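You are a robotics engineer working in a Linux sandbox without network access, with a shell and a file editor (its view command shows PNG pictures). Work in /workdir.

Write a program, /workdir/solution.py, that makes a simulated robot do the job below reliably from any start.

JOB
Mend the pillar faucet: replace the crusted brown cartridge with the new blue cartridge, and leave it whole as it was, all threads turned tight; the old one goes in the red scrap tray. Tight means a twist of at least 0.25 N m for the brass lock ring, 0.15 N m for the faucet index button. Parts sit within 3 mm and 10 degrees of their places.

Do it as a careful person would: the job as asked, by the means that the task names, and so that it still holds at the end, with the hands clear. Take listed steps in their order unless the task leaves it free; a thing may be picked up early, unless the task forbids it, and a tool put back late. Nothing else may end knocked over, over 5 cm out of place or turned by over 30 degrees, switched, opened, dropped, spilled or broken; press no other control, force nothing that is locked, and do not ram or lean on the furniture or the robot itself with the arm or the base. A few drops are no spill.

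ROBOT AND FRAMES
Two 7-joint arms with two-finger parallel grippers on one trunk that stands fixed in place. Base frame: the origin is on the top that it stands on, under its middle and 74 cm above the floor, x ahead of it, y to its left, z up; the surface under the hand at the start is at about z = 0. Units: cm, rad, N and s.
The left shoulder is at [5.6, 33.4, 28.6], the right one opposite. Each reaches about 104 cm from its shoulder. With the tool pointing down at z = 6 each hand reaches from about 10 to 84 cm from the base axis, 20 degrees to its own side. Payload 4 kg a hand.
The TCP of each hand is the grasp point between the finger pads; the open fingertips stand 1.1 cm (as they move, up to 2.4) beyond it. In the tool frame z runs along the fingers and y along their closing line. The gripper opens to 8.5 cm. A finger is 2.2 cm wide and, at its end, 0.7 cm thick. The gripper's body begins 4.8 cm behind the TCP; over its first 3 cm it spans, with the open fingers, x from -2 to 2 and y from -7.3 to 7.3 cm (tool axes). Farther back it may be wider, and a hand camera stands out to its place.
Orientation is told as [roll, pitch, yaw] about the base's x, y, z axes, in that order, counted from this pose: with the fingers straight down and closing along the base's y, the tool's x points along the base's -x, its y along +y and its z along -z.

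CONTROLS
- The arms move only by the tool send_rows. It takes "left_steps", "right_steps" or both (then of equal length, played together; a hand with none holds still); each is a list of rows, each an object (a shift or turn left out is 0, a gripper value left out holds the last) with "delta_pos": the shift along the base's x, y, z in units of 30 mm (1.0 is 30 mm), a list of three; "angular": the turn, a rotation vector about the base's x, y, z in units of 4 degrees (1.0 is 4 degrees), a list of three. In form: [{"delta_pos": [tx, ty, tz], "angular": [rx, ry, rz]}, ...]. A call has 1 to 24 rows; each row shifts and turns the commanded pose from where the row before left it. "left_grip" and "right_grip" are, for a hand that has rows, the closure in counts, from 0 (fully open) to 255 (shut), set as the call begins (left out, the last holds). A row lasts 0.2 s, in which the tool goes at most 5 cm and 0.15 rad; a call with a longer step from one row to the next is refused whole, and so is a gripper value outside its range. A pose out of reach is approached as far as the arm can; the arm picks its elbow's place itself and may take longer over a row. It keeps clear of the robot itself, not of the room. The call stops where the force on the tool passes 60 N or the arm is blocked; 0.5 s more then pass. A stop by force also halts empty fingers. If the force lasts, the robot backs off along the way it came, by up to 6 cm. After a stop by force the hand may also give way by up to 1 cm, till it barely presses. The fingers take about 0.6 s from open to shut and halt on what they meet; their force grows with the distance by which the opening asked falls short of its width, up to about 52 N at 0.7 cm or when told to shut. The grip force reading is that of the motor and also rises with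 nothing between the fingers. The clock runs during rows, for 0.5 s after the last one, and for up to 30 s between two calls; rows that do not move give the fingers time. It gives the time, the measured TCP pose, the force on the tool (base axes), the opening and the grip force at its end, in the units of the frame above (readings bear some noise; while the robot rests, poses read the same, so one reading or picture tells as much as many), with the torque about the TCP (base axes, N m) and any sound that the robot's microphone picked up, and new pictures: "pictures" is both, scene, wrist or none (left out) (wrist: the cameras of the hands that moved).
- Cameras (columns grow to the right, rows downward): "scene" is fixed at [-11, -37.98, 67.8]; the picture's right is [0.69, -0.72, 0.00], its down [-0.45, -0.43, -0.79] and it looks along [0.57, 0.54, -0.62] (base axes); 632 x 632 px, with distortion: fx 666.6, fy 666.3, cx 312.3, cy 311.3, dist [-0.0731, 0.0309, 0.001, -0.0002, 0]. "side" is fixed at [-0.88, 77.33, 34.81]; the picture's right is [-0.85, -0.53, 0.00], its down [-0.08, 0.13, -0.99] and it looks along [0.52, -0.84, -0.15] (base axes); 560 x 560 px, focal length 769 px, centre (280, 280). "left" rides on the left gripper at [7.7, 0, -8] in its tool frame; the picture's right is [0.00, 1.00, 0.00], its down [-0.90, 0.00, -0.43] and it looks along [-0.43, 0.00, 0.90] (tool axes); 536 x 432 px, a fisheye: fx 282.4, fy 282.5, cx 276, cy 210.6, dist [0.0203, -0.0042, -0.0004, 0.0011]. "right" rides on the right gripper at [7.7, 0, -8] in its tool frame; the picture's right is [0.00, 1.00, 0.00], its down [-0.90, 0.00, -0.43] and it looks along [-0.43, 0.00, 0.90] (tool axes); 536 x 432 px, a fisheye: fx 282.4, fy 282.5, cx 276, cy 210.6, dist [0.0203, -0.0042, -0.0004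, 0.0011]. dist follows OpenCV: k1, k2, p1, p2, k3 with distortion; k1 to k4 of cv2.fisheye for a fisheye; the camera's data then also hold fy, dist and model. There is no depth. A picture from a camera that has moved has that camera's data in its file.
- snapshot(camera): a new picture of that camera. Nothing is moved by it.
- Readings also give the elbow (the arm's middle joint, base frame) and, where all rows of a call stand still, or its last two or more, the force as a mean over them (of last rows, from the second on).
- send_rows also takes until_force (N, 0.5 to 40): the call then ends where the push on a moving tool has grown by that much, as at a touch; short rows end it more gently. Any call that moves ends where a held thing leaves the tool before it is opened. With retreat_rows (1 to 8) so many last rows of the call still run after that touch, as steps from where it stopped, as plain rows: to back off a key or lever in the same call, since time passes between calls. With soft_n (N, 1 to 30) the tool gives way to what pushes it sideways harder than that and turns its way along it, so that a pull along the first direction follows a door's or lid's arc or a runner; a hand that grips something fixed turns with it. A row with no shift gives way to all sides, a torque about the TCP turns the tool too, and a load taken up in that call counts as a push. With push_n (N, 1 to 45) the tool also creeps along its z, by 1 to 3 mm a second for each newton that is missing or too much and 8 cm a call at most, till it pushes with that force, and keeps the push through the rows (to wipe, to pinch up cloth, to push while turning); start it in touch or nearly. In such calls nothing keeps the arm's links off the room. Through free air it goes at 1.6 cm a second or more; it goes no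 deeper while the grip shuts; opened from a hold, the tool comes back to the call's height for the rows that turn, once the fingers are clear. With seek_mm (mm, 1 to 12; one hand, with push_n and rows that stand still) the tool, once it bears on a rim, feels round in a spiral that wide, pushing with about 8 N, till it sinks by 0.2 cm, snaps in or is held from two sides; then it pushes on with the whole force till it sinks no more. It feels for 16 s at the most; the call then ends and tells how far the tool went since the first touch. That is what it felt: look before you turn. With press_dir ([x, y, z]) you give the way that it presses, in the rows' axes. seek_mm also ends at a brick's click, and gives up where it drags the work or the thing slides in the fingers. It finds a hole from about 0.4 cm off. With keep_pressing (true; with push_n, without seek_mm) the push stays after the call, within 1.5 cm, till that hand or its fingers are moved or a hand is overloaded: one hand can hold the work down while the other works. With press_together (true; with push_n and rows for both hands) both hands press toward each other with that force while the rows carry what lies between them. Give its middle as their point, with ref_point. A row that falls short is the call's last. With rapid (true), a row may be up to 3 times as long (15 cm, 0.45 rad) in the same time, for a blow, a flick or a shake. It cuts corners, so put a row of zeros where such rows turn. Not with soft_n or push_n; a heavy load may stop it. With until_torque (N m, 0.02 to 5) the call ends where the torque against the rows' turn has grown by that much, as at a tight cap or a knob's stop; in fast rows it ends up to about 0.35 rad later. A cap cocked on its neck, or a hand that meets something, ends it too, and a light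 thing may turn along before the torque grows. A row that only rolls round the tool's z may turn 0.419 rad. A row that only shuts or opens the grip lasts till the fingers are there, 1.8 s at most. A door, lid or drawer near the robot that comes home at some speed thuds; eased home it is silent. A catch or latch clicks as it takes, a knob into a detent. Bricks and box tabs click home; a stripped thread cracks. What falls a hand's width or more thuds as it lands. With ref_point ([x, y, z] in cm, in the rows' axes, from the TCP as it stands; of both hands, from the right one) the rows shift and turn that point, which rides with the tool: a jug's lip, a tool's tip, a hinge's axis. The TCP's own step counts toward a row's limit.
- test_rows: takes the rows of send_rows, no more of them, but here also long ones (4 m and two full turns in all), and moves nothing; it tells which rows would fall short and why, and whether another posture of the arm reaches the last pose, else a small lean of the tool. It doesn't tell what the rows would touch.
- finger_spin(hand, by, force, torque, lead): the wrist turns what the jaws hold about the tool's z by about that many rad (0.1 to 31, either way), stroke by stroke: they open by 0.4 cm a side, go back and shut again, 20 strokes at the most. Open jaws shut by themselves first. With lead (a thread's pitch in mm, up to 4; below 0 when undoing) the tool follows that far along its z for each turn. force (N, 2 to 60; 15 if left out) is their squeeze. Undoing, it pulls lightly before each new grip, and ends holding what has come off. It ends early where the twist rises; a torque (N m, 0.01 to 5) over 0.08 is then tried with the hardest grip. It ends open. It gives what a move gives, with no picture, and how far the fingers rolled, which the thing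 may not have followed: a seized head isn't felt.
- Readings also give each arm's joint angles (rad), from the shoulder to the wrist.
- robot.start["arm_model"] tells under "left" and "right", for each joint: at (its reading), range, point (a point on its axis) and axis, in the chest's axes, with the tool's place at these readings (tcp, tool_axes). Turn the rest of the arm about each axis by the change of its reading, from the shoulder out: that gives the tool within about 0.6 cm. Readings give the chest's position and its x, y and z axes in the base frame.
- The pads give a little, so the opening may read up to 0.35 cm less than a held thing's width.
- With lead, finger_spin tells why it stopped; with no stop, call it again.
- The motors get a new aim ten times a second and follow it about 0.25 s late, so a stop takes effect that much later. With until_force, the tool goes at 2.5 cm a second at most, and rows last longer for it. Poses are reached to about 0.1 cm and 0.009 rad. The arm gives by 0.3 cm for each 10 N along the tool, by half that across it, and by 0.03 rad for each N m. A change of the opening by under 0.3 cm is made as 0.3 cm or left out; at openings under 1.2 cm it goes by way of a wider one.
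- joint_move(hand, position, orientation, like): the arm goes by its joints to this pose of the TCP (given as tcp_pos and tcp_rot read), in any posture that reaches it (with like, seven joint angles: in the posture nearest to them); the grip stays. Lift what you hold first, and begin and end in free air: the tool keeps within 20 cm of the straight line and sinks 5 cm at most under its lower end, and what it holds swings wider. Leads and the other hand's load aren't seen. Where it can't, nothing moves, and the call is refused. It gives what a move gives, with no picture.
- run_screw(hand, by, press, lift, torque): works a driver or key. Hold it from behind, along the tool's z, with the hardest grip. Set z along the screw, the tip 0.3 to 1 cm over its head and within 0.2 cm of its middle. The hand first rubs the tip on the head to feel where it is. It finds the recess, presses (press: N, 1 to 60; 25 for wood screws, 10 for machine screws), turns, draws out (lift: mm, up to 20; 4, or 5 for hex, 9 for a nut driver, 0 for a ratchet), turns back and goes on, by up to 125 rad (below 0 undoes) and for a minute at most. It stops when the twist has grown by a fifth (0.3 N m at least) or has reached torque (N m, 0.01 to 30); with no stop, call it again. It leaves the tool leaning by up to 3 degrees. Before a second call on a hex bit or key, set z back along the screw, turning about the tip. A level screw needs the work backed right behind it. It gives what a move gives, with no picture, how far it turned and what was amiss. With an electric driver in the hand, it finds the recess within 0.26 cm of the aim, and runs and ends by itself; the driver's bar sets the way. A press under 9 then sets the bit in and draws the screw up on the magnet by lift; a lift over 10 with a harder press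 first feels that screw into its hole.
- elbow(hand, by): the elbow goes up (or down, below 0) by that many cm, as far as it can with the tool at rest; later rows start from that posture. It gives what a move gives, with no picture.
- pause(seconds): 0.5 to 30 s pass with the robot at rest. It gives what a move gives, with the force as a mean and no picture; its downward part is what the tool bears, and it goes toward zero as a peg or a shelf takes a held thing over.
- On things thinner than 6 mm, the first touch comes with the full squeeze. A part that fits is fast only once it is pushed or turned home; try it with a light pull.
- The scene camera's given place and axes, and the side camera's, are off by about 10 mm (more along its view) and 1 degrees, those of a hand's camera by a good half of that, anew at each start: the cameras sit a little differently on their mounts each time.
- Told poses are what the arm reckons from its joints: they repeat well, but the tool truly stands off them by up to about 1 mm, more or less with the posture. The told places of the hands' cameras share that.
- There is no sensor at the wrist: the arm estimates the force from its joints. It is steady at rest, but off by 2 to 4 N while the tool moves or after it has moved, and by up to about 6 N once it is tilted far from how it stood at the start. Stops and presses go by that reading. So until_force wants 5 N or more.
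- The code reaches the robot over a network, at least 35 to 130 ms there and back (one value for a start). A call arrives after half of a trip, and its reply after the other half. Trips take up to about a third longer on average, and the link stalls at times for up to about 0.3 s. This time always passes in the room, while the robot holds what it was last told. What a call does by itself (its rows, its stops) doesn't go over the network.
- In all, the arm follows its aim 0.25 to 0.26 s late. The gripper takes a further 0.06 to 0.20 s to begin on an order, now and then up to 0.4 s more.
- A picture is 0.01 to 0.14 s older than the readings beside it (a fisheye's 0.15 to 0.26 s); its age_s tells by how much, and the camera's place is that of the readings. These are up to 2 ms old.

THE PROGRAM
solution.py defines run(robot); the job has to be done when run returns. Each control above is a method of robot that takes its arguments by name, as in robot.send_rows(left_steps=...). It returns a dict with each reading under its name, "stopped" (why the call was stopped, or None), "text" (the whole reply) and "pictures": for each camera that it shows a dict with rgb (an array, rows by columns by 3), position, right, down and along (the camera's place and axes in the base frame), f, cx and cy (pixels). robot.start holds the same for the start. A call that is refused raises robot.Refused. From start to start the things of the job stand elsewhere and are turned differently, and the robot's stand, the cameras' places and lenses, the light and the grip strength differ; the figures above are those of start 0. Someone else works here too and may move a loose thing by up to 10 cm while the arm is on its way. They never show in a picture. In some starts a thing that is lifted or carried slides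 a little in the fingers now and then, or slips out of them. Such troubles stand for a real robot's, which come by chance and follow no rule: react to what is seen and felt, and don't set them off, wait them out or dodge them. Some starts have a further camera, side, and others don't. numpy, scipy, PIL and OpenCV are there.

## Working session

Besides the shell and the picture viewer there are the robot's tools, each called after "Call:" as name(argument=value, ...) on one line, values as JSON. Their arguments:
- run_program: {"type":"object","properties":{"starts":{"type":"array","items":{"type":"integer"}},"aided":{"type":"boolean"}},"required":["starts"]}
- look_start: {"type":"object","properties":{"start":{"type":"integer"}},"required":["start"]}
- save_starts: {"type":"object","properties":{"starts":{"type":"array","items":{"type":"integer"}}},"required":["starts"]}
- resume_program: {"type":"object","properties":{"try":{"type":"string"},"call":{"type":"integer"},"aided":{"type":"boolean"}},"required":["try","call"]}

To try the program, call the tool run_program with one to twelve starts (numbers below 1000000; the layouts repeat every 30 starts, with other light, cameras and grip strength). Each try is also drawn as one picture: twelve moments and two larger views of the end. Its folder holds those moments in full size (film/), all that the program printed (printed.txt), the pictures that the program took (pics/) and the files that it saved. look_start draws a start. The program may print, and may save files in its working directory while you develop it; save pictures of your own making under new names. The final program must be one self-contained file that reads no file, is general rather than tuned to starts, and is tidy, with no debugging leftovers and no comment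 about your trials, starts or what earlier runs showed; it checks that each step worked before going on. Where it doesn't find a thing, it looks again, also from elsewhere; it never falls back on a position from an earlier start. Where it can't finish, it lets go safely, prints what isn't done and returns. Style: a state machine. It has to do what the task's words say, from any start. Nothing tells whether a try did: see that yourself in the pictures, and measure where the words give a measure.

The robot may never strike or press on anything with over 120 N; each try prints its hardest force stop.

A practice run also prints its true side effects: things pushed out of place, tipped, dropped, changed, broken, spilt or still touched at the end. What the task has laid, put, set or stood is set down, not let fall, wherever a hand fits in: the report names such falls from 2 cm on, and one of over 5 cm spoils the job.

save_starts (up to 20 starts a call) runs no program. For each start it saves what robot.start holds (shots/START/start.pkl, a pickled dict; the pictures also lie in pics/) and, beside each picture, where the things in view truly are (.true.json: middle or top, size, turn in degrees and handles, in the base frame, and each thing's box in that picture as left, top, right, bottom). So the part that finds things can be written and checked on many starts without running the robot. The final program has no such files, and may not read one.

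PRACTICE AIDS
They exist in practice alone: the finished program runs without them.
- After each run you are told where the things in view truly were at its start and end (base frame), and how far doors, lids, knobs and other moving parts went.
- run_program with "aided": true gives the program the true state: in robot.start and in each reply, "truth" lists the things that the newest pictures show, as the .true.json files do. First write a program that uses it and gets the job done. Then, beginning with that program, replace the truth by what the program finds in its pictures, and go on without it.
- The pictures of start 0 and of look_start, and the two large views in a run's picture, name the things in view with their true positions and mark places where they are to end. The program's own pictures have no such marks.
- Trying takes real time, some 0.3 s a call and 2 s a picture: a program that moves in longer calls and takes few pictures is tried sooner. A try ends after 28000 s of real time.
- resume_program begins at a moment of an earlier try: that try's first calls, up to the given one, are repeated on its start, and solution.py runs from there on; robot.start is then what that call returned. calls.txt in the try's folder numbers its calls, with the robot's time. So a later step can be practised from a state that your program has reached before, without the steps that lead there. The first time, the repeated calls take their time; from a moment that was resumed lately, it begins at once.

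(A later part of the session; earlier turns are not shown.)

```bash
cd /workdir && cat src/d_room.py src/c_sight.py
```

```text
# ---------------------------------------------------------------------------- room to work

ALL_YAWS = np.arange(12) * math.pi / 6


@dataclass
class Pose:
    xy: np.ndarray
    yaw: float = 0.0

    def place(self, points):
        return self.xy + turned(points, self.yaw)

    def local(self, points):
        return turned(np.asarray(points) - self.xy, -self.yaw)


def box_distance(points, half):
    """Signed distance of points from a rectangle round the origin."""
    over = np.abs(points) - half
    return np.linalg.norm(np.maximum(over, 0), axis=-1) + np.minimum(over.max(axis=-1), 0)


def hand_shape(opening):
    """The hand as upright cylinders: (toward the camera, sideways, radius, lower end over the TCP)."""
    shape = [(7.7, 0.0, 2.8, 5.5), (0.0, 0.0, 4.5, 7.5), (4.5, 0.0, 2.5, 8.0)]
    for side in (-1, 1):
        shape += [(0.0, side * (opening / 2 + 0.4), 1.2, -2.4), (0.0, side * (opening / 2 + 1.4), 1.5, 1.2),
                  (0.0, side * (opening / 4 + 3.3), 2.0, 4.0), (0.0, side * 2.0, 2.0, 4.5)]
    return np.array(shape)


class Bench:
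    """Where things were last seen. The faucet's yaw is that of its spout, the board's that of its length."""

    def __init__(self):
        self.board = self.faucet = self.tray = None
        self.loose = {}
        self.barred = []    # poses that the hand could not take

    def off_block(self, points):
        return box_distance(self.faucet.local(points) - (BLOCK_SHIFT, 0.0), BLOCK_HALF)

    def floor(self, xy):
        """Height of the surface on which a thing at this place stands."""
        if self.off_block(xy) < 0:
            return BLOCK_TOP
        if self.tray and box_distance(self.tray.local(xy), TRAY_HALF) < 0:
            return TRAY_FLOOR
        return BOARD_TOP if box_distance(self.board.local(xy), BOARD_HALF) < 0 else 0.0

    def gaps(self, points, without=None):
        """For each obstacle, its top and the distance of the points from it."""
        found = [(FAUCET_TOP, distance(points, self.faucet.xy) - 3.0),
                 (7.5, box_distance(self.faucet.local(points) - (5.0, 0.0), (5.0, 1.2))),
                 (BLOCK_TOP, self.off_block(points)),
                 (30.0, self.board.local(points)[..., 1] + BOARD_HALF[1] + 1.5)]
        found += [(60.0, distance(points, (0.0, 0.0)) - 7.0)] + [(60.0, distance(points, place) - 8.0) for place in SHOULDERS.values()]
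        if self.tray:
            found.append((TRAY_RIM, np.abs(box_distance(self.tray.local(points), TRAY_HALF))))
        return found + [(self.floor(pose.xy) + PARTS[name].height, distance(points, pose.xy) - PARTS[name].radius)
                        for name, pose in self.loose.items() if name != without]

    def clearance(self, xy, height, yaw, opening, without=None):
        """Least gap between the hand and the things while it comes down to this height."""
        shape = hand_shape(opening)
        points = np.asarray(xy)[..., None, :] + turned(shape[:, :2], yaw + math.pi)
        gaps = [np.where(height + shape[:, 3] < top + 0.3, gap - shape[:, 2], np.inf).min(axis=-1)
                for top, gap in self.gaps(points, without)]
        return np.min(gaps + [distance(xy, pose.xy) - 3.0 for pose in self.barred if abs(wrap(yaw - pose.yaw)) < 0.5], axis=0)

    def way_is_clear(self, start, end):
        """Whether the hand can go straight from one pose to the other at the height of travel."""
        return all(self.clearance(start.xy + share * (end.xy - start.xy), TRAVEL_HEIGHT,
                                  start.yaw + share * (end.yaw - start.yaw), 6.0) > -0.5 for share in np.linspace(0.05, 0.95, 19))

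    def best_yaw(self, xy, height, options, opening, without=None):
        """Of the options, a yaw that leaves the hand room and has the camera toward the robot if it can."""
        return max(within_range(xy, options),
                   key=lambda yaw: min(self.clearance(xy, height, yaw, opening, without), 2.0) - 0.2 * abs(yaw + 0.5))

    def spot_scores(self, spots, name, yaws):
        """How good each spot is for the part to stand on and be taken from again; -inf where it can't."""
        part = PARTS[name]
        room = np.min([gap for _, gap in self.gaps(spots, name)] + [box_distance(self.tray.local(spots), TRAY_HALF)], axis=0) - part.radius
        hand = np.max([self.clearance(spots, BOARD_TOP + part.hold, yaw, part.opening, name) for yaw in yaws], axis=0)
        if name == 'new':
            room_to_look = np.minimum(distance(spots, SHOULDERS['left']), 22.0)
        else:
            room_to_look = np.minimum(distance(spots, self.loose['new'].xy), 10.0) if 'new' in self.loose else 0.0
        reach = distance(spots, SHOULDERS['right'])
        score = (np.minimum(room, 3.2) + np.minimum(hand, 1.5) + 0.5 * room_to_look
                 - 2.0 * np.maximum(reach - 65.0, 0) - 0.02 * distance(spots, self.faucet.xy))
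        return np.where((room > 0.7) & (hand > 0.3) & (reach > LEAST_REACH) & (reach < 67.0), score, -np.inf)

    def tray_spot(self):
        """The tray's middle, or a little beyond it where the arm would have to fold too far."""
        outward = self.tray.xy - SHOULDERS['right'][:2]
        return self.tray.xy + np.clip(LEAST_REACH - np.linalg.norm(outward), 0.0, 2.0) * heading(bearing(outward))

    def free_spot(self, name, yaws):
        spots = self.board.place(np.stack(np.meshgrid(np.arange(-22.5, 23), np.arange(-9.5, 10)), axis=-1).reshape(-1, 2))
        scores = self.spot_scores(spots, name, yaws)
        if scores.max() == -np.inf:
            raise Trouble('there is no free place on the board')
        return spots[np.argmax(scores)]


# ---------------------------------------------------------------------------- pictures

@dataclass
class Outline:
    """Edge points of a level shape, with unit steps from its strong to its weak side in the channel."""
    points: np.ndarray
    steps: np.ndarray
    channel: str = 'light'
    wall: float = 0.0   # depth of the wall under it, whose foot is the edge where it faces the camera

    def __add__(self, other):
        return Outline(np.vstack([self.points, other.points]), np.vstack([self.steps, other.steps]), self.channel)

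    def __neg__(self):
        return Outline(self.points, -self.steps, self.channel)

    def at(self, pose, z, camera):
        """The points and steps in the base frame."""
        points, steps = pose.place(self.points), turned(self.steps, pose.yaw)
        facing = np.sum((camera[:2] - points) * steps, axis=1, keepdims=True) > 0
        return np.hstack([points, z - self.wall * facing]), np.hstack([steps, 0.0 * facing])


def circle(radius, count=48, **how):
    steps = np.array([heading(2 * math.pi * k / count) for k in range(count)])
    return Outline(radius * steps, steps, **how)


def rectangle(half, corner, spacing, middle=(0.0, 0.0), **how):
    points, steps = [], []
    for side in range(4):
        out, along = heading(side * math.pi / 2), heading((side + 1) * math.pi / 2)
        length = half[(side + 1) % 2] - corner
        for place in np.linspace(-length, length, round(2 * length / spacing) + 1):
            points.append(middle + half[side % 2] * out + place * along)
            steps.append(out)
    return Outline(np.array(points), np.array(steps), **how)


def grid(middle, cells, cell):
    span = np.arange(-cells, cells + 1) * cell
    return middle + np.stack(np.meshgrid(span, span, indexing='ij'), axis=-1)


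def sample(image, pixels):
    """The image's values at these (column, row) places; NaN beyond its border."""
    flat = np.asarray(pixels, np.float32).reshape(-1, pixels.shape[-2], 2)
    return cv2.remap(image, flat, None, cv2.INTER_LINEAR, borderValue=math.nan).reshape(pixels.shape[:-1])


class View:
    """A picture of the hand camera. mount is how the camera stands off its told place: shift and turn."""

    def __init__(self, picture, mount):
        self.mount = mount
        self.told_place = np.array(picture['position'], float)
        self.told_axes = Rotation.from_matrix([picture['right'], picture['down'], picture['along']]).as_matrix()
        self.focal = np.array([picture['f'], picture['fy']])
        self.centre = np.array([picture['cx'], picture['cy']])
        self.distortion = np.array(picture['dist'], float)
        red, green, blue = np.moveaxis(cv2.GaussianBlur(picture['rgb'].astype(np.float32), (0, 0), 0.6), -1, 0)
        light = (red + green + blue) / 3
        self.channels = {'light': light, 'pale': red, 'red': red - (green + blue) / 2, 'blue': blue - red,
                         'brass': red - blue, 'olive': cv2.GaussianBlur(3 * green - 2 * red - blue, (0, 0), 0.8)}

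    @property
    def place(self):
        return self.told_place + self.mount[:3] @ self.told_axes

    @property
    def axes(self):
        return Rotation.from_rotvec(self.mount[3:]).as_matrix() @ self.told_axes

    def project(self, points):
        seen = (points - self.place) @ self.axes.T
        aside = np.linalg.norm(seen[..., :2], axis=-1, keepdims=True) + 1e-9
        angle = np.arctan2(aside, seen[..., 2:])
        bent = angle * np.polyval([*self.distortion[::-1], 1.0], angle ** 2)
        return self.centre + self.focal * seen[..., :2] * bent / aside

    def values(self, channel, places, z):
        """What the picture shows at these (x, y) places and heights."""
        x, y, z = np.broadcast_arrays(places[..., 0], places[..., 1], z)
        return sample(self.channels[channel], self.project(np.stack([x, y, z], axis=-1)))

    def tint(self, channel, places, z):
        """The strength of a colour, whatever the light."""
        return np.nan_to_num(self.values(channel, places, z) / (self.values('light', places, z) + 15))

    def search(self, outline, z, near, reach, yaws=(0.0,), cell=0.1, allowed=None):
        """The pose within reach of near at which the outline lies best on edges, and how well (0 to 1)."""
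        size, cells = math.ceil(np.linalg.norm(outline.points, axis=1).max() / cell) + 1, math.ceil(reach / cell)
        places = grid(near, cells, cell)
        valid = True if allowed is None else allowed(places)
        plan, light = (cv2.GaussianBlur(self.values(channel, grid(near, cells + size, cell), z), (5, 5), 1.0)
                       for channel in (outline.channel, 'light'))
        slope = np.nan_to_num(np.stack(np.gradient(plan), axis=-1) / (light[..., None] + 15))
        slope /= np.linalg.norm(slope, axis=-1, keepdims=True) + 0.03
        best = None, -1.0
        for yaw in yaws:
            kernel = np.zeros((2 * size + 1, 2 * size + 1, 2), np.float32)
            np.add.at(kernel, tuple(np.rint(turned(outline.points, yaw) / cell + size).astype(int).T), -turned(outline.steps, yaw))
            fit = valid * cv2.matchTemplate(slope.astype(np.float32), kernel, cv2.TM_CCORR) / len(outline.points)
            if fit.max() > best[1]:
                best = Pose(places.reshape(-1, 2)[np.argmax(fit)], yaw), float(fit.max())
        return best

    def trace(self, outline, pose, z, reach):
        """Edges within reach (pixels) of the outline: which points have one, where, and across which line."""
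        points, steps = outline.at(pose, z, self.place)
        pixels = self.project(points)
        along = self.project(points + 0.01 * np.cross(UP, steps)) - pixels
        along /= np.linalg.norm(along, axis=1, keepdims=True)
        across = along[:, ::-1] * (1, -1)
        across *= np.sign(np.sum(across * (self.project(points + 0.01 * steps) - pixels), axis=1, keepdims=True))
        offsets = np.arange(-reach - 1, reach + 1.1, 0.25)
        lines = pixels[:, None] + offsets[:, None] * across[:, None]
        values = np.mean([sample(self.channels[outline.channel], lines + side * along[:, None]) for side in (-1, 0, 1)], axis=0)
        fall = np.nan_to_num(values[:, :-6] - values[:, 6:], nan=-1.0)
        rows, peak = np.arange(len(fall)), np.argmax(fall, axis=1)
        inner = np.clip(peak, 1, fall.shape[1] - 2)
        before, top, after = (fall[rows, inner + k] for k in (-1, 0, 1))
        offset = offsets[inner + 3] + 0.125 * (before - after) / np.minimum(before - 2 * top + after, -1e-6)
        edges = pixels + np.clip(offset, -reach, reach)[:, None] * across
        found = (peak == inner) & (top > 0.09 * (sample(self.channels['light'], edges[None])[0] + 15))
        return found, edges[found], across[found]

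    def misses(self, outline, pose, z, traced):
        """By how many pixels each traced edge lies beyond the outline."""
        found, edges, across = traced
        return np.sum((edges - self.project(outline.at(pose, z, self.place)[0][found])) * across, axis=1)

    def refine(self, outline, pose, z, turns=True, reaches=(4.0, 2.0)):
        """The pose that puts the outline on the edges near it, and the share of it that then lies on one."""
        state = np.array([*pose.xy, pose.yaw, 0.0])
        for reach in reaches:
            traced = self.trace(outline, Pose(state[:2], state[2]), z, reach)
            if traced[0].sum() < 8:
                return pose, 0.0

            def residuals(s):
                return np.append(self.misses(outline, Pose(s[:2], s[2]), z, traced) - s[3],
                                 [0.3 * s[3], (0.1 if turns else 1e3) * (s[2] - pose.yaw)])
            fit = least_squares(residuals, state, loss='cauchy', f_scale=0.15 * reach + 0.1)
            state = fit.x
        self.last = state, fit.fun  # DEV
        return Pose(state[:2], state[2]), float(np.sum(np.abs(fit.fun[:-2]) < 0.8) / len(outline.points))
```

```bash
cd /workdir && cat src/c_eye.py
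```

```text
# ---------------------------------------------------------------------------- finding things

@dataclass(frozen=True)
class Mark:
    """The outline by which a thing is known."""
    outline: Outline
    height: float       # over the thing's foot
    least_fit: float
    cell: float = 0.1
    swing: float = 0.0  # turn to either side within which it shows all its looks

    def find(self, view, floor, near, reach, swing=math.pi, allowed=None, slack=0.0):
        """The thing's pose within reach and swing of the pose near, or None."""
        step = 1.5 * self.cell / np.linalg.norm(self.outline.points, axis=1).max()
        count = math.ceil(min(swing, self.swing) / step)
        z = floor + self.height
        pose, fit = view.search(self.outline, z, near.xy, reach, near.yaw + step * np.arange(-count, count + 1), self.cell, allowed)
        self.note(view, pose, fit)  # DEV
        return view.refine(self.outline, pose, z, turns=count > 0)[0] if fit >= self.least_fit - slack else None

    def note(self, view, pose, fit):  # DEV
        LOG('     find', [k for k, m in MARKS.items() if m is self][0], np.round(pose.xy, 2), round(pose.yaw, 2), f'fit {fit:.2f}', '' if fit >= self.least_fit else 'NO')  # DEV


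def cartridge_top(foot, channel):
    """Collar and stem of a cartridge that lies along x with its foot at this x."""
    return (rectangle((0.75, 1.05), 0.15, 0.15, (foot + 4.25, 0.0), channel=channel)
            + rectangle((0.9, 0.47), 0.2, 0.2, (foot + 5.9, 0.0)))


MARKS = {
    'board': Mark(-rectangle((26.1, 13.1), 1.5, 0.7), BOARD_TOP, 0.4, cell=0.4, swing=0.6),
    'faucet': Mark(rectangle(BLOCK_HALF, 0.5, 0.3, (BLOCK_SHIFT, 0.0), wall=1.7), 1.85, 0.52, cell=0.2, swing=math.pi / 2),
    'tray': Mark(rectangle(TRAY_HALF, 1.2, 0.4, channel='red', wall=2.0), 2.4, 0.6, cell=0.3, swing=math.pi / 2),
    'button': Mark(circle(1.1), 1.4, 0.66),
    'handle': Mark(circle(1.2, 24) + -rectangle((0.52, 0.52), 0.12, 0.13), 1.8, 0.57, swing=math.pi / 4),
    'shroud': Mark(-circle(1.12), 3.0, 0.7),
    'ring': Mark(circle(2.15, channel='brass') + -circle(1.12, 24), 1.8, 0.58),
    'new': Mark(circle(1.03, channel='brass'), 5.0, 0.45),
    'old': Mark(circle(1.03, channel='olive'), 5.0, 0.6),
    'fallen button': Mark(-circle(1.08), 1.4, 0.6),
    'fallen shroud': Mark(-circle(1.12), 0.2, 0.6),
    'fallen ring': Mark(-circle(1.12, channel='brass'), 0.2, 0.6),
    'fallen old': Mark(cartridge_top(-4.25, 'olive'), 1.5, 0.5, cell=0.15, swing=math.pi),
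    'fallen new': Mark(cartridge_top(-1.75, 'brass') + -rectangle((1.75, 1.5), 0.3, 0.2), 1.5, 0.5, cell=0.15, swing=math.pi),
}
BUTTON_SEAT = PARTS['button'].seat
LABEL_HEIGHT, LABEL_HALF_ANGLE, LABEL_TURN, BODY_RADIUS = 2.05, 0.6, math.pi / 2, 1.5


def find_whole_faucet(view, near):
    """The block looks the same from both ends; the button tells on which side the pillar stands."""
    block = MARKS['faucet'].find(view, BOARD_TOP, Pose(near, math.pi / 2), 22.0)
    if block is None:
        return None
    ends = [block, Pose(block.place((2 * BLOCK_SHIFT, 0.0)), block.yaw + math.pi)]
    return next((pose for pose in ends if MARKS['button'].find(view, BUTTON_SEAT, pose, 1.5)), None)


def find_part(view, bench, look, near, reach, not_at=()):
    """A part that has this look within reach of the pose near, and not where something else is known to be."""
    name, mark, floor = look.split()[-1], MARKS[look], bench.floor(near.xy)
    level = floor + mark.height

    def allowed(places):
        free = bench.board.local(places)[..., 1] > -BOARD_HALF[1] - 6.0
        for other, pose in bench.loose.items():
            free &= (other == name) | (distance(places, pose.xy) > PARTS[other].radius + 0.5)
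        for xy in not_at:
            free &= distance(places, xy) > 1.5
        for z in np.linspace(level, NECK_TOP, 5):
            pillar = view.place[:2] + (bench.faucet.xy - view.place[:2]) * (view.place[2] - level) / (view.place[2] - z)
            free &= distance(places, pillar) > 3.0
        if name == 'new':
            blue = (view.tint('blue', places, min(level, floor + 2.5)) > 0.45).astype(np.float32)
            free &= cv2.blur(blue, (round(3.0 / mark.cell),) * 2) > 0.05
        return free
    return mark.find(view, floor, near, reach, allowed=allowed)


def cross_bearings(views, places):
    """Where the lines of sight to the places meet. Along such a line a collar's foot may pass for its top."""
    along = np.array([heading(bearing(place - view.place[:2])) for view, place in zip(views, places)])
    lines = np.vstack([turned(along, math.pi / 2), 0.15 * along])
    wanted = np.sum(lines * np.vstack([places, places]), axis=1)
    xy = np.linalg.lstsq(lines, wanted, rcond=None)[0]
    LOG('     cross', np.round(xy, 2), np.round(lines @ xy - wanted, 2))  # DEV
    if np.abs(lines @ xy - wanted).max() > 0.35:
        raise Trouble('the views of the new cartridge do not agree')
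    return xy


def cartridge_yaw(views, xy, floor):
    """The new cartridge's yaw, from the white lettering on its side; None if that isn't seen."""
    angles = np.arange(72) * math.pi / 36
    rim = xy + BODY_RADIUS * np.array([heading(angle) for angle in angles])
    heights = floor + LABEL_HEIGHT + np.array([-0.7, -0.55, -0.15, 0.0, 0.15, 0.55, 0.7])[:, None]
    total, weights = np.zeros(72), np.full(72, 0.02)
    for view in views:
        pale = view.values('pale', rim[None], heights)
        streak = (pale[2:5].mean(axis=0) - np.maximum(pale[:2].mean(axis=0), pale[5:].mean(axis=0))) / (pale.mean(axis=0) + 15)
        weight = np.maximum(np.cos(angles - bearing(view.place[:2] - xy)) - 0.45, 0) * np.isfinite(streak)
        total += weight * np.clip(np.nan_to_num(streak), 0, 0.2)
        weights += weight
    nearness = np.clip((LABEL_HALF_ANGLE + 0.15 - np.abs(wrap(angles[:, None] - angles))) / 0.3, 0, 1)
    lettering = nearness @ (total / weights) / nearness.sum(axis=1)
    LOG('     label', np.round(lettering[::3] * 100).astype(int))  # DEV
    return angles[np.argmax(lettering)] - LABEL_TURN if lettering.max() > 0.03 else None


class Eye:
    """The hand camera, and how it sits on its mount."""

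    def __init__(self, arm):
        self.arm, self.mount = arm, np.zeros(6)
        self.count, self.known = 0, {}  # DEV

    def look(self):
        self.arm.rest()
        reply = self.arm.robot.snapshot(camera=self.arm.hand)
        self.save(reply)  # DEV
        return View(reply['pictures'][self.arm.hand], self.mount)

    def save(self, r):  # DEV
        d = dict(r['pictures']['right']); d.update(tcp=self.arm.pos, R=self.arm.axes, truth=r.get('truth'), w=self.arm.width, mount=self.mount.copy())  # DEV
        pickle.dump(d, open(f'my_{self.count:03d}_{self.tag}.pkl', 'wb')); LOG('   look', self.count); self.count += 1  # DEV
        for t in r.get('truth') or []:  # DEV
            if 'centre' in t and 'yaw' in t:  # DEV
                old = self.known.get(t['name'])  # DEV
                if old is None or np.abs(np.array(old['centre']) - t['centre']).max() > 0.15 or abs(old['yaw'] - t['yaw']) > 1.5 or abs(old['tilt'] - t['tilt']) > 1.5:  # DEV
                    LOG('     T', t['name'], t['centre'], t['yaw'], 'tilt', t['tilt']); self.known[t['name']] = t  # DEV

    def calibrate(self, views, near):
        """Fits the mount and the faucet's pose to the block's and the button's edges in all views."""
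        self.mount[:] = 0.0
        marks = [(MARKS['faucet'], BOARD_TOP), (MARKS['button'], BUTTON_SEAT)]
        state = np.array([*self.mount, *near.xy, near.yaw, 0.0, 0.0])

        def residuals(s):
            self.mount[:] = s[:6]
            misses = np.concatenate([view.misses(outline, Pose(s[6:8], s[8]), z, traced) - s[9 + index]
                                     for view, outline, z, index, traced in sights])
            return np.concatenate([np.sign(misses) * spread * np.sqrt(np.log1p((misses / spread) ** 2)),
                                   0.5 * s[:3], 500 * s[3:6], 2 * s[9:]])
        for reach, spread in ((5.0, 3.0), (3.0, 0.5), (2.0, 0.5)):
            sights = []
            for view in views:
                for index, (mark, floor) in enumerate(marks):
                    pose = mark.find(view, floor, near, 2.5, swing=0.06, slack=0.2) if spread > 1 else Pose(state[6:8], state[8])
                    if pose is None:
                        raise Trouble('the faucet is not seen from all sides')
                    z = floor + mark.height
                    sights.append((view, mark.outline, z, index, view.trace(mark.outline, pose, z, reach)))
            state = least_squares(residuals, state, x_scale='jac').x
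        share = np.sum(np.abs(residuals(state)) < 0.6) / sum(len(sight[1].points) for sight in sights)
        LOG('   calibrated', np.round(state, 3), f'share {share:.2f}')  # DEV
        if share < 0.55:
            raise Trouble('the views of the faucet do not agree')
        return Pose(state[6:8], state[8])
```

```bash
cd /workdir && cat src/e_job.py
```

```text
# ---------------------------------------------------------------------------- job

HELPER_REST = (36.0, 60.0, 36.0)
HELPER_POSTURE = (-1.47, 0.93, -1.96, 1.42, 0.94, 1.97, 1.93)
WORK_POSTURE = (0.91, 0.4, -0.22, 1.32, 0.09, 1.43, 2.01)
LOOKOUTS = [((29.0, 8.0, 32.0), 0.0), ((33.0, -6.0, 30.0), -0.6), ((31.0, 20.0, 30.0), 0.3), ((27.0, 6.0, 32.0), -2.6)]
STROKE = 2.0
GRIP_ANGLES = {'handle': math.pi / 4 + np.arange(4) * math.pi / 2, 'new': np.arange(4) * math.pi / 2}
MOST_TROUBLES = 12


class State(Enum):
    SURVEY = auto()     # find the faucet, calibrate the camera on it, find the other things
    TAKE_OFF = auto()   # unscrew or pull the part off the faucet
    PUT_AWAY = auto()   # stand the held part on the board, the old cartridge in the tray
    PICK = auto()       # find the loose part and take it
    PLACE = auto()      # lower the held part onto the faucet
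    FASTEN = auto()     # screw or press it home and check that
    RECOVER = auto()    # after trouble: get the hand free and see where the part is
    FINISH = auto()
    GIVE_UP = auto()


class Job:
    """The state machine. Each state's method returns the next state; trouble leads to RECOVER."""

    def __init__(self, robot):
        self.arm, self.helper = Arm(robot, 'right'), Arm(robot, 'left')
        self.eye, self.bench = Eye(self.arm), Bench()
        self.to_take_off = ['button', 'handle', 'shroud', 'ring', 'old']
        self.to_fit = ['new', 'ring', 'shroud', 'handle', 'button']
        self.loosened = set()           # threaded parts that may sit on the faucet without being screwed on
        self.held_yaw = 0.0             # of the hand against the held part
        self.held_offset = np.zeros(3)  # of the TCP from the held part's foot
        self.troubles = []              # (state, trouble)

    def run(self):
        handlers = {State.SURVEY: self.survey, State.TAKE_OFF: self.take_off, State.PUT_AWAY: self.put_away,
                    State.PICK: self.pick, State.PLACE: self.place, State.FASTEN: self.fasten,
                    State.RECOVER: self.recover, State.FINISH: self.finish, State.GIVE_UP: self.give_up}
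        state = State.SURVEY
        while state:
            self.eye.tag = f'{state.name.lower()}_{self.name}'; LOG('==', self.eye.tag)  # DEV
            try:
                state = handlers[state]()
            except Trouble as trouble:
                LOG('!!', state.name, self.name, trouble); print('!!', state.name, self.name, trouble)  # DEV
                self.troubles.append((state, trouble))
                if isinstance(trouble, OutOfReach):
                    self.bench.barred.append(Pose(*trouble.place))
                state = State.RECOVER if len(self.troubles) < MOST_TROUBLES else State.GIVE_UP

    @property
    def name(self):
        """The part in hand or next in turn."""
        return next(iter(self.to_take_off + self.to_fit), None)

    @property
    def part(self):
        return PARTS[self.name]

    def next_part(self):
        (self.to_take_off or self.to_fit).pop(0)
        return State.TAKE_OFF if self.to_take_off else State.PICK if self.to_fit else State.FINISH

    # ------------------------------------------------------------------------ moving and looking

    def travel(self, target, yaw, lean=UPRIGHT, opening=None):
        """Goes up, over and down; near the robot or the leaflet it turns the hand over the board's middle."""
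        arm = self.arm
        if distance(arm.aim, target) > 2.0 or abs(yaw - arm.yaw) > 0.2:
            level = max(TRAVEL_HEIGHT, target[2])
            if arm.aim[2] < level - 0.1:
                arm.reach(at(arm.aim, level))
            if not self.bench.way_is_clear(Pose(arm.aim[:2], arm.yaw), Pose(target[:2], yaw)):
                arm.reach(at(self.bench.board.xy, level))
                arm.reach(arm.aim, yaw, lean)
            arm.reach(at(target, level), yaw, lean, opening)
            if target[2] >= level:
                return
        arm.reach(target, yaw, lean, opening)

    def lookouts(self):
        """Views of the whole bench, each from another place."""
        for place, yaw in LOOKOUTS:
            self.arm.reach(at(self.arm.aim, max(self.arm.aim[2], TRAVEL_HEIGHT)))
            self.arm.reach(place, yaw, UPRIGHT)
            yield self.eye.look()

    def look_for(self, what, find, views=()):
        """The first pose that find gives, from these views and then from the lookouts."""
        for source in (views, self.lookouts()):
            for view in source:
                pose = find(view)
                if pose:
                    return pose
        raise Trouble(f'the {what} is not to be seen')

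    def find_tray(self, view):
        return MARKS['tray'].find(view, BOARD_TOP, Pose(view.place[:2]), 30.0)

    def find_loose(self, view, name):
        last = self.bench.loose.get(name) or Pose(view.place[:2])
        return (find_part(view, self.bench, name, last, 2.5) or find_part(view, self.bench, name, last, 13.0)
                or find_part(view, self.bench, name, Pose(view.place[:2], last.yaw), 30.0))

    def keep_track(self, view):
        """Takes in where the things that stand in the hand's way are now."""
        bench = self.bench
        bench.tray = MARKS['tray'].find(view, BOARD_TOP, bench.tray, 12.0, swing=0.7) or bench.tray
        if 'old' not in self.to_take_off:
            bench.loose['old'] = bench.tray
        if 'new' in bench.loose:
            bench.loose['new'] = find_part(view, bench, 'new', bench.loose['new'], 12.0) or bench.loose['new']

    def over_faucet(self, turn=None, opening=None):
        """Brings the hand over the pillar and measures the faucet anew. turn: of the hand against the spout."""
        bench, mark = self.bench, MARKS['faucet']

        def yaw():
            middle = free_yaw(bench.faucet.xy)
            return middle if turn is None else middle + wrap(bench.faucet.yaw + turn - middle)
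        for _ in range(4):
            last = bench.faucet
            self.travel(at(last.xy, TRAVEL_HEIGHT), yaw(), opening=opening)
            view = self.eye.look()
            bench.faucet = (mark.find(view, BOARD_TOP, last, 1.0, swing=0.06)
                            or self.look_for('faucet', lambda seen: mark.find(seen, BOARD_TOP, last, 14.0, swing=1.0), [view]))
            LOG('   faucet', np.round(bench.faucet.xy, 2), round(math.degrees(bench.faucet.yaw) - 180, 1))  # DEV
            if distance(bench.faucet.xy, self.arm.aim) < 1.0 and abs(bench.faucet.yaw - last.yaw) < 0.1:
                return bench.faucet.xy, yaw()
        raise Trouble('the faucet does not stay in its place')

    def lower_to(self, target, yaw=None):
        if not self.arm.move(target, yaw, step=2.0):
            raise Trouble('the way down is blocked')
        self.arm.settle(target)

    def seize(self):
        if not self.arm.seize(self.part.width):
            raise Trouble(f'the fingers did not close on the {self.part.label}')

    # ------------------------------------------------------------------------ taking apart

    def survey(self):
        arm, bench = self.arm, self.bench
        if not self.helper.move(HELPER_REST):
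            raise Trouble('the left hand does not get out of the way')
        if self.helper.read('elbow')[1] < 55.0:
            self.helper.take_posture(HELPER_REST, 1.0, HELPER_POSTURE)
        arm.take_posture(*LOOKOUTS[0], WORK_POSTURE)
        views = []

        def find_faucet(view):
            views[:] = [view]
            return find_whole_faucet(view, arm.pos[:2])
        faucet = self.look_for('faucet', find_faucet)
        for turn in (2.2, 0.75, -0.75, -2.2):
            arm.reach(at(faucet.xy, TRAVEL_HEIGHT), free_yaw(faucet.xy) + turn)
            views.append(self.eye.look())
        bench.faucet = self.eye.calibrate(views, faucet)
        bench.board = self.look_for('board', lambda view: MARKS['board'].find(view, 0.0, Pose(faucet.xy, math.pi / 2), 22.0), views[:1])
        bench.tray = self.look_for('tray', self.find_tray, views)
        bench.loose['new'] = self.look_for('new cartridge', lambda view: self.find_loose(view, 'new'), views)
        return State.TAKE_OFF

    def take_off(self):
        arm, part = self.arm, self.part
        turn = None
        if not part.pitch:
            turn = min(GRIP_ANGLES.get(self.name, ALL_YAWS), key=lambda angle: abs(wrap(self.bench.faucet.yaw + angle + 0.6)))
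        xy, yaw = self.over_faucet(turn, part.opening)
        height = part.seat + part.hold
        self.lower_to(at(xy, height + 1.5), yaw)
        if arm.touch_down(height, force=10.0, step=0.5) and arm.pos[2] > height + 0.4:
            raise Trouble(f'the fingers do not get round the {part.label}')
        self.seize()
        if part.pitch:
            self.unscrew()
        else:
            self.pull_off()
        self.held_yaw, self.held_offset = arm.yaw - self.bench.faucet.yaw, part.hold * UP
        if not arm.move(at(arm.aim, TRAVEL_HEIGHT), step=1.5):
            raise Trouble(f'the {part.label} does not come up')
        return State.PUT_AWAY

    def unscrew(self):
        """Turns in strokes, following the thread, until a light pull lifts the part."""
        arm, part = self.arm, self.part
        middle, done = arm.yaw, 0.0
        free_height = part.seat + part.hold + THREAD_TURNS * part.pitch + 0.05
        arm.move(yaw=middle + 0.24, step=0.06, rest=2)
        while done < 2 * math.pi * (THREAD_TURNS + 2.5):
            stroke = middle + STROKE - arm.yaw
            climb = np.clip(free_height - arm.aim[2], 0.0, part.pitch * stroke / (2 * math.pi))
            start = arm.yaw
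            arm.move(arm.aim + climb * UP, middle + STROKE)
            done += arm.yaw - start
            if done > 2 * math.pi * THREAD_TURNS + 0.3 or self.name in self.loosened:
                before = arm.push
                self.loosened.add(self.name)
                arm.rise(0.4, step=0.2, rest=2)
                if before - arm.push < 6.0:
                    return
                self.loosened.discard(self.name)
                arm.rise(-0.4)
            arm.set_fingers(part.width + 1.1)
            arm.move(yaw=middle - STROKE)
            self.seize()
        raise Trouble(f'the {part.label} does not come off')

    def pull_off(self):
        """Pulls slowly until the part is out of its fit; if the load stays, the block has come along."""
        arm = self.arm
        start, unloaded = arm.aim, arm.push
        for _ in range({'handle': 2, 'shroud': 6}.get(self.name, 10)):
            arm.rise(0.3, step=0.1, rest=2)
        if unloaded - arm.push > 10.0:
            arm.move(start, step=0.15)
            raise Trouble(f'the {self.part.label} is stuck')

    def put_away(self):
        arm, bench, name, part = self.arm, self.bench, self.name, self.part
        leaning = np.any(arm.lean)
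        yaws = [arm.yaw] if leaning else ALL_YAWS
        for _ in range(4):
            xy = bench.tray_spot() if name == 'old' else bench.free_spot(name, yaws)
            floor = bench.floor(xy)
            yaw = arm.yaw if leaning else bench.best_yaw(xy, floor + part.hold, yaws, part.opening, name)
            target = at(xy, floor) + self.held_offset
            self.travel(at(target, TRAVEL_HEIGHT), yaw, arm.lean)
            view = self.eye.look()
            if name == 'old':
                bench.tray = self.look_for('tray', self.find_tray, [view])
            self.keep_track(view)
            if (distance(bench.tray_spot(), arm.aim) < 1.0) if name == 'old' else (bench.spot_scores(xy, name, [yaw]) > -np.inf):
                break
        else:
            raise Trouble(f'the place for the {part.label} does not stay free')
        arm.reach(target + 1.3 * UP)
        if not arm.touch_down(target[2] - 0.8):
            raise Trouble(f'there is nothing under the {part.label}')
        arm.set_fingers(part.opening)
        bench.loose[name] = Pose(xy, arm.yaw - self.held_yaw)
        arm.move(at(arm.aim, floor + part.height + 4.0), step=2.0)
        self.eye.look()  # DEV
        return self.next_part() if self.to_take_off else State.PICK

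    # ------------------------------------------------------------------------ putting together

    def pick(self):
        arm, bench, name, part = self.arm, self.bench, self.name, self.part
        view = self.look_down_on(bench.loose[name].xy)
        self.keep_track(view)
        pose = bench.loose[name] = self.look_for(part.label, lambda seen: self.find_loose(seen, name), [view])
        if np.any(lean_to_reach(pose.xy)):
            return self.fetch(pose)
        floor = bench.floor(pose.xy)
        hover = floor + part.height + 4.0
        if name == 'new':
            pose = self.study_cartridge(pose, hover)
            if pose is None:
                return self.fetch(bench.loose[name])
        angles = GRIP_ANGLES.get(name, ALL_YAWS)
        if not part.pitch:
            angles = [angle for angle in angles if within_range(bench.faucet.xy, [bench.faucet.yaw + angle])]
        yaw = bench.best_yaw(pose.xy, floor + part.hold, pose.yaw + np.array(angles), part.opening, name)
        if name == 'new' and bench.clearance(pose.xy, floor + part.hold, yaw, part.opening, name) < 0.3:
            return self.fetch(pose)
        self.travel(at(pose.xy, hover), yaw, opening=part.opening)
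        seen = self.confirm(self.eye.look(), pose)
        self.held_yaw, self.held_offset = yaw - pose.yaw, part.hold * UP
        self.close_in(at((pose if name == 'new' else seen).xy, floor), seen.yaw + self.held_yaw)
        self.seize()
        self.lift()
        return State.PUT_AWAY if self.to_take_off else State.PLACE

    def look_down_on(self, xy):
        lean = lean_to_reach(xy)
        yaw = free_yaw(xy) if np.any(lean) else self.bench.best_yaw(xy, TRAVEL_HEIGHT, ALL_YAWS, 8.5)
        self.travel(at(xy, TRAVEL_HEIGHT), yaw, lean, self.part.opening)
        return self.eye.look()

    def confirm(self, view, pose):
        """The loose part's exact pose, from close by."""
        seen = find_part(view, self.bench, self.name, pose, 1.5)
        if seen is None:
            raise Trouble(f'the {self.part.label} is no longer where it was')
        self.bench.loose[self.name] = seen
        LOG('   seen', self.name, np.round(seen.xy, 2), round(math.degrees(seen.yaw) - 180, 1))  # DEV
        return seen

    def study_cartridge(self, pose, hover):
        """The new cartridge's place and turn, from the sides that there is room on; None if they don't tell."""
        options = [yaw for yaw in within_range(pose.xy, np.arange(24) * math.pi / 12)
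                   if self.bench.clearance(pose.xy, hover, yaw, self.part.opening, 'new') > 0.5]
        if len(options) < 5:
            return None
        yaws = [min(options, key=lambda yaw: abs(yaw - self.arm.yaw))]
        for _ in range(4):
            apart = [min(abs(wrap(yaw - taken)) for taken in yaws) for yaw in options]
            if max(apart) > 0.7:
                yaws.append(options[int(np.argmax(apart))])
        views, places = [], []
        for yaw in sorted(yaws, reverse=True):
            self.travel(at(pose.xy, hover), yaw)
            views.append(self.eye.look())
            places.append(self.confirm(views[-1], pose).xy)
        pose = self.bench.loose['new'] = Pose(cross_bearings(views, places))
        yaw = cartridge_yaw(views, pose.xy, self.bench.floor(pose.xy))
        return None if yaw is None else Pose(pose.xy, yaw)

    def fetch(self, pose):
        """Takes a part from a far or narrow place, to stand it in a better one; a cartridge by its round collar."""
        grip = PARTS['old'] if self.name == 'new' else self.part
        floor, lean = self.bench.floor(pose.xy), lean_to_reach(pose.xy)
        yaw = free_yaw(pose.xy) if np.any(lean) else self.bench.best_yaw(pose.xy, floor + grip.hold, ALL_YAWS, grip.opening, self.name)
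        tips = (grip.hold - TCP_TO_TIPS + FINGER_HALF_WIDTH * np.linalg.norm(lean)) * UP
        self.held_yaw, self.held_offset = yaw - pose.yaw, tips - TCP_TO_TIPS * tool_axes(yaw, lean)[:, 2]
        self.travel(at(pose.xy + self.held_offset[:2], floor + grip.height + 4.0), yaw, lean, grip.opening)
        self.close_in(at(self.confirm(self.eye.look(), pose).xy, floor), yaw)
        if not self.arm.seize(grip.width, tolerance=2.2 if self.name == 'handle' else 0.3):
            raise Trouble(f'the fingers did not close on the {self.part.label}')
        self.lift()
        return State.PUT_AWAY

    def close_in(self, foot, yaw):
        target = foot + self.held_offset
        self.arm.move(at(target, self.arm.aim[2]), yaw)
        self.lower_to(target + 0.7 * UP)
        if self.arm.touch_down(target[2], force=10.0, step=0.35) and self.arm.pos[2] > target[2] + 0.4:
            raise Trouble(f'the fingers do not get round the {self.part.label}')

    def lift(self):
        del self.bench.loose[self.name]
        self.arm.rise(3.0, step=1.0)

    def place(self):
        arm, name, part = self.arm, self.name, self.part
        xy, yaw = self.over_faucet(None if part.pitch else self.held_yaw)
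        self.lower_to(at(xy, (NECK_TOP if name == 'new' else STUD_TOP) + part.hold + 0.8), yaw)
        rests = part.seat + part.hold + {'new': 2.3, 'shroud': 0.15}.get(name, THREAD_TURNS * part.pitch)
        slack = 0.25 if name == 'button' else 0.7
        self.loosened.add(name)
        arm.touch_down(rests - 0.6, force=10.0 if name == 'shroud' else 7.0)
        LOG('   rests', name, round(arm.pos[2] - rests, 2))  # DEV
        if arm.pos[2] > rests + slack:
            self.eye.look()  # DEV
            arm.play([STILL] * 3, push_n=12, seek_mm=5)
            arm.aim_at_measured()
            if arm.pos[2] > rests + slack:
                raise Trouble(f'the {part.label} does not go on')
        self.eye.look()  # DEV
        if name == 'new':
            arm.touch_down(part.seat + part.hold - 0.6, force=36.0)
            arm.move(at(arm.aim, arm.pos[2]))
            if arm.pos[2] > part.seat + part.hold + 1.2:
                raise Trouble('the new cartridge does not go in')
        return State.FASTEN

    def fasten(self):
        arm, name, part = self.arm, self.name, self.part
        if part.pitch:
            self.screw_on()
        arm.set_fingers(part.opening)
        proud = self.feel_top()
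        if name in ('new', 'shroud') or (name == 'handle' and proud > 0.15):
            self.press()
            proud = self.feel_top()
        arm.move(at(arm.aim, TRAVEL_HEIGHT), step=2.0)
        self.eye.look()  # DEV
        if not -0.4 < proud < (0.4 if name == 'new' else 0.27):
            raise Trouble(f'the {part.label} is not seated')
        return self.next_part()

    def feel_top(self):
        """Touches the part's upper face with the fingertips and tells how far it stands over its place."""
        arm, part = self.arm, self.part
        home = part.seat + part.face + TCP_TO_TIPS
        arm.move(at(arm.aim, home + 1.5), step=2.0)
        if abs(arm.width - part.straddle) > 0.3:
            arm.set_fingers(part.straddle)
        arm.touch_down(home - 0.7, step=0.12)
        LOG('   proud', self.name, round(arm.pos[2] - home, 2))  # DEV
        return arm.pos[2] - home

    def press(self):
        """Presses harder and harder with the fingertips, until the part snaps in or takes a firm push."""
        arm = self.arm
        arm.sounds = ''
        for _ in range(14):
            if not arm.rise(-0.3, rest=2) or 'snap' in arm.sounds or arm.push > 46.0:
                return

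    def screw_on(self):
        """Runs the part down its thread with a light grip, then tightens it with a hard one."""
        arm, part = self.arm, self.part
        middle, whole = arm.yaw, 2 * math.pi * THREAD_TURNS
        left = whole
        self.loosened.discard(self.name)

        def height():
            return part.seat + part.hold + part.pitch * left / (2 * math.pi)
        while left > 1.0:
            arm.set_fingers(part.width - 0.35)
            start = arm.yaw
            by = min(left - 0.9, start - (middle - STROKE))
            if not arm.move(arm.aim - part.pitch * by / (2 * math.pi) * UP, start - by) and start - arm.yaw < 0.2:
                raise Trouble(f'the {part.label} does not turn')
            left -= start - arm.yaw
            arm.set_fingers(part.width + 1.1)
            if abs(arm.aim[2] - height()) > 0.15:
                arm.move(at(arm.aim, height()))
            arm.move(yaw=middle + (STROKE if left > 1.0 else 1.0))
        for _ in range(8):
            if self.tighten(middle - 1.0) > 0.8 * part.twist:
                return
            arm.move(yaw=middle + 1.0)
        raise Trouble(f'the {part.label} does not get tight')

    def tighten(self, last_yaw):
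        """One hard stroke. Tells the twist at its end: how far the torque falls as the fingers open."""
        arm, part = self.arm, self.part
        self.seize()
        arm.rest()
        zero = arm.twist
        row = (-part.pitch * 0.07 / (2 * math.pi) * UP, -0.07 * UP)
        arm.play([row] * int((arm.yaw - last_yaw) / 0.07), until_torque=0.22)
        arm.aim_at_measured()
        arm.move(rest=2)
        for _ in range(8):
            if arm.twist - zero > part.twist + 0.04:
                break
            arm.move(yaw=arm.yaw - 0.04, rest=2)
        loaded = arm.twist
        arm.set_fingers(part.width + 1.1)
        arm.rest()
        LOG('   twist', self.name, round(loaded - arm.twist, 2))  # DEV
        return loaded - arm.twist

    # ------------------------------------------------------------------------ trouble and end

    def recover(self):
        arm, bench = self.arm, self.bench
        failed, trouble = next(entry for entry in reversed(self.troubles) if entry[0] is not State.RECOVER)
        if failed is State.SURVEY:
            arm.move(at(arm.aim, max(arm.aim[2], 28.0)))
            return State.SURVEY
        if failed is State.FINISH:
            return State.FINISH
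        name, part = self.name, self.part
        at_faucet = distance(arm.pos, bench.faucet.xy) < 2.5
        self.eye.look()  # DEV
        if arm.holding and failed in (State.PICK, State.PLACE, State.PUT_AWAY):
            arm.move(at(arm.aim, max(arm.aim[2], TRAVEL_HEIGHT)), step=0.3 if at_faucet else 2.0)
            return State.PUT_AWAY
        if arm.pos[2] > part.seat + part.face + TCP_TO_TIPS - 0.5 or arm.width > part.straddle + 0.3:
            arm.set_fingers(part.opening)
        if failed is not State.FASTEN and name not in bench.loose:
            bench.loose[name] = Pose(arm.pos[:2], arm.yaw - self.held_yaw)
        arm.move(at(arm.aim, max(arm.aim[2], TRAVEL_HEIGHT)), step=1.5)
        if at_faucet and failed is not State.PICK:
            seen = None
            if name in bench.loose and name != 'old':
                try:
                    seen = self.look_for(part.label, lambda view: self.find_loose(view, name), [self.eye.look()])
                except Trouble:
                    pass
            if seen is None:
                bench.loose.pop(name, None)
                return State.TAKE_OFF
            bench.loose[name] = seen
        return State.PICK if name != 'old' else State.GIVE_UP

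    def finish(self):
        self.travel(at(self.bench.faucet.xy, 30.0), -0.3, opening=8.5)
        self.eye.look()  # DEV

    def give_up(self):
        arm = self.arm
        try:
            if arm.holding:
                arm.touch_down(2.0, step=0.5)
            arm.set_fingers(min(arm.width + 1.5, 8.5))
            arm.move(at(arm.aim, max(arm.aim[2], 28.0)), step=1.5)
            self.eye.look()  # DEV
        except Trouble as trouble:
            print(f'The hand may not be clear: {trouble}.')
        undone = ([f'take off the {PARTS[name].label}' for name in self.to_take_off]
                  + [f'fit the {PARTS[name].label}' for name in self.to_fit])
        print(f'Stopped because {self.troubles[-1][1]}. Not done: {", ".join(undone) or "move the hand away"}.')


def run(robot):
    try:  # DEV
        Job(robot).run()  # DEV
    except Exception as e:  # DEV
        LOG(traceback.format_exc()); print('CRASH', repr(e))  # DEV
    return  # DEV
    Job(robot).run()
```

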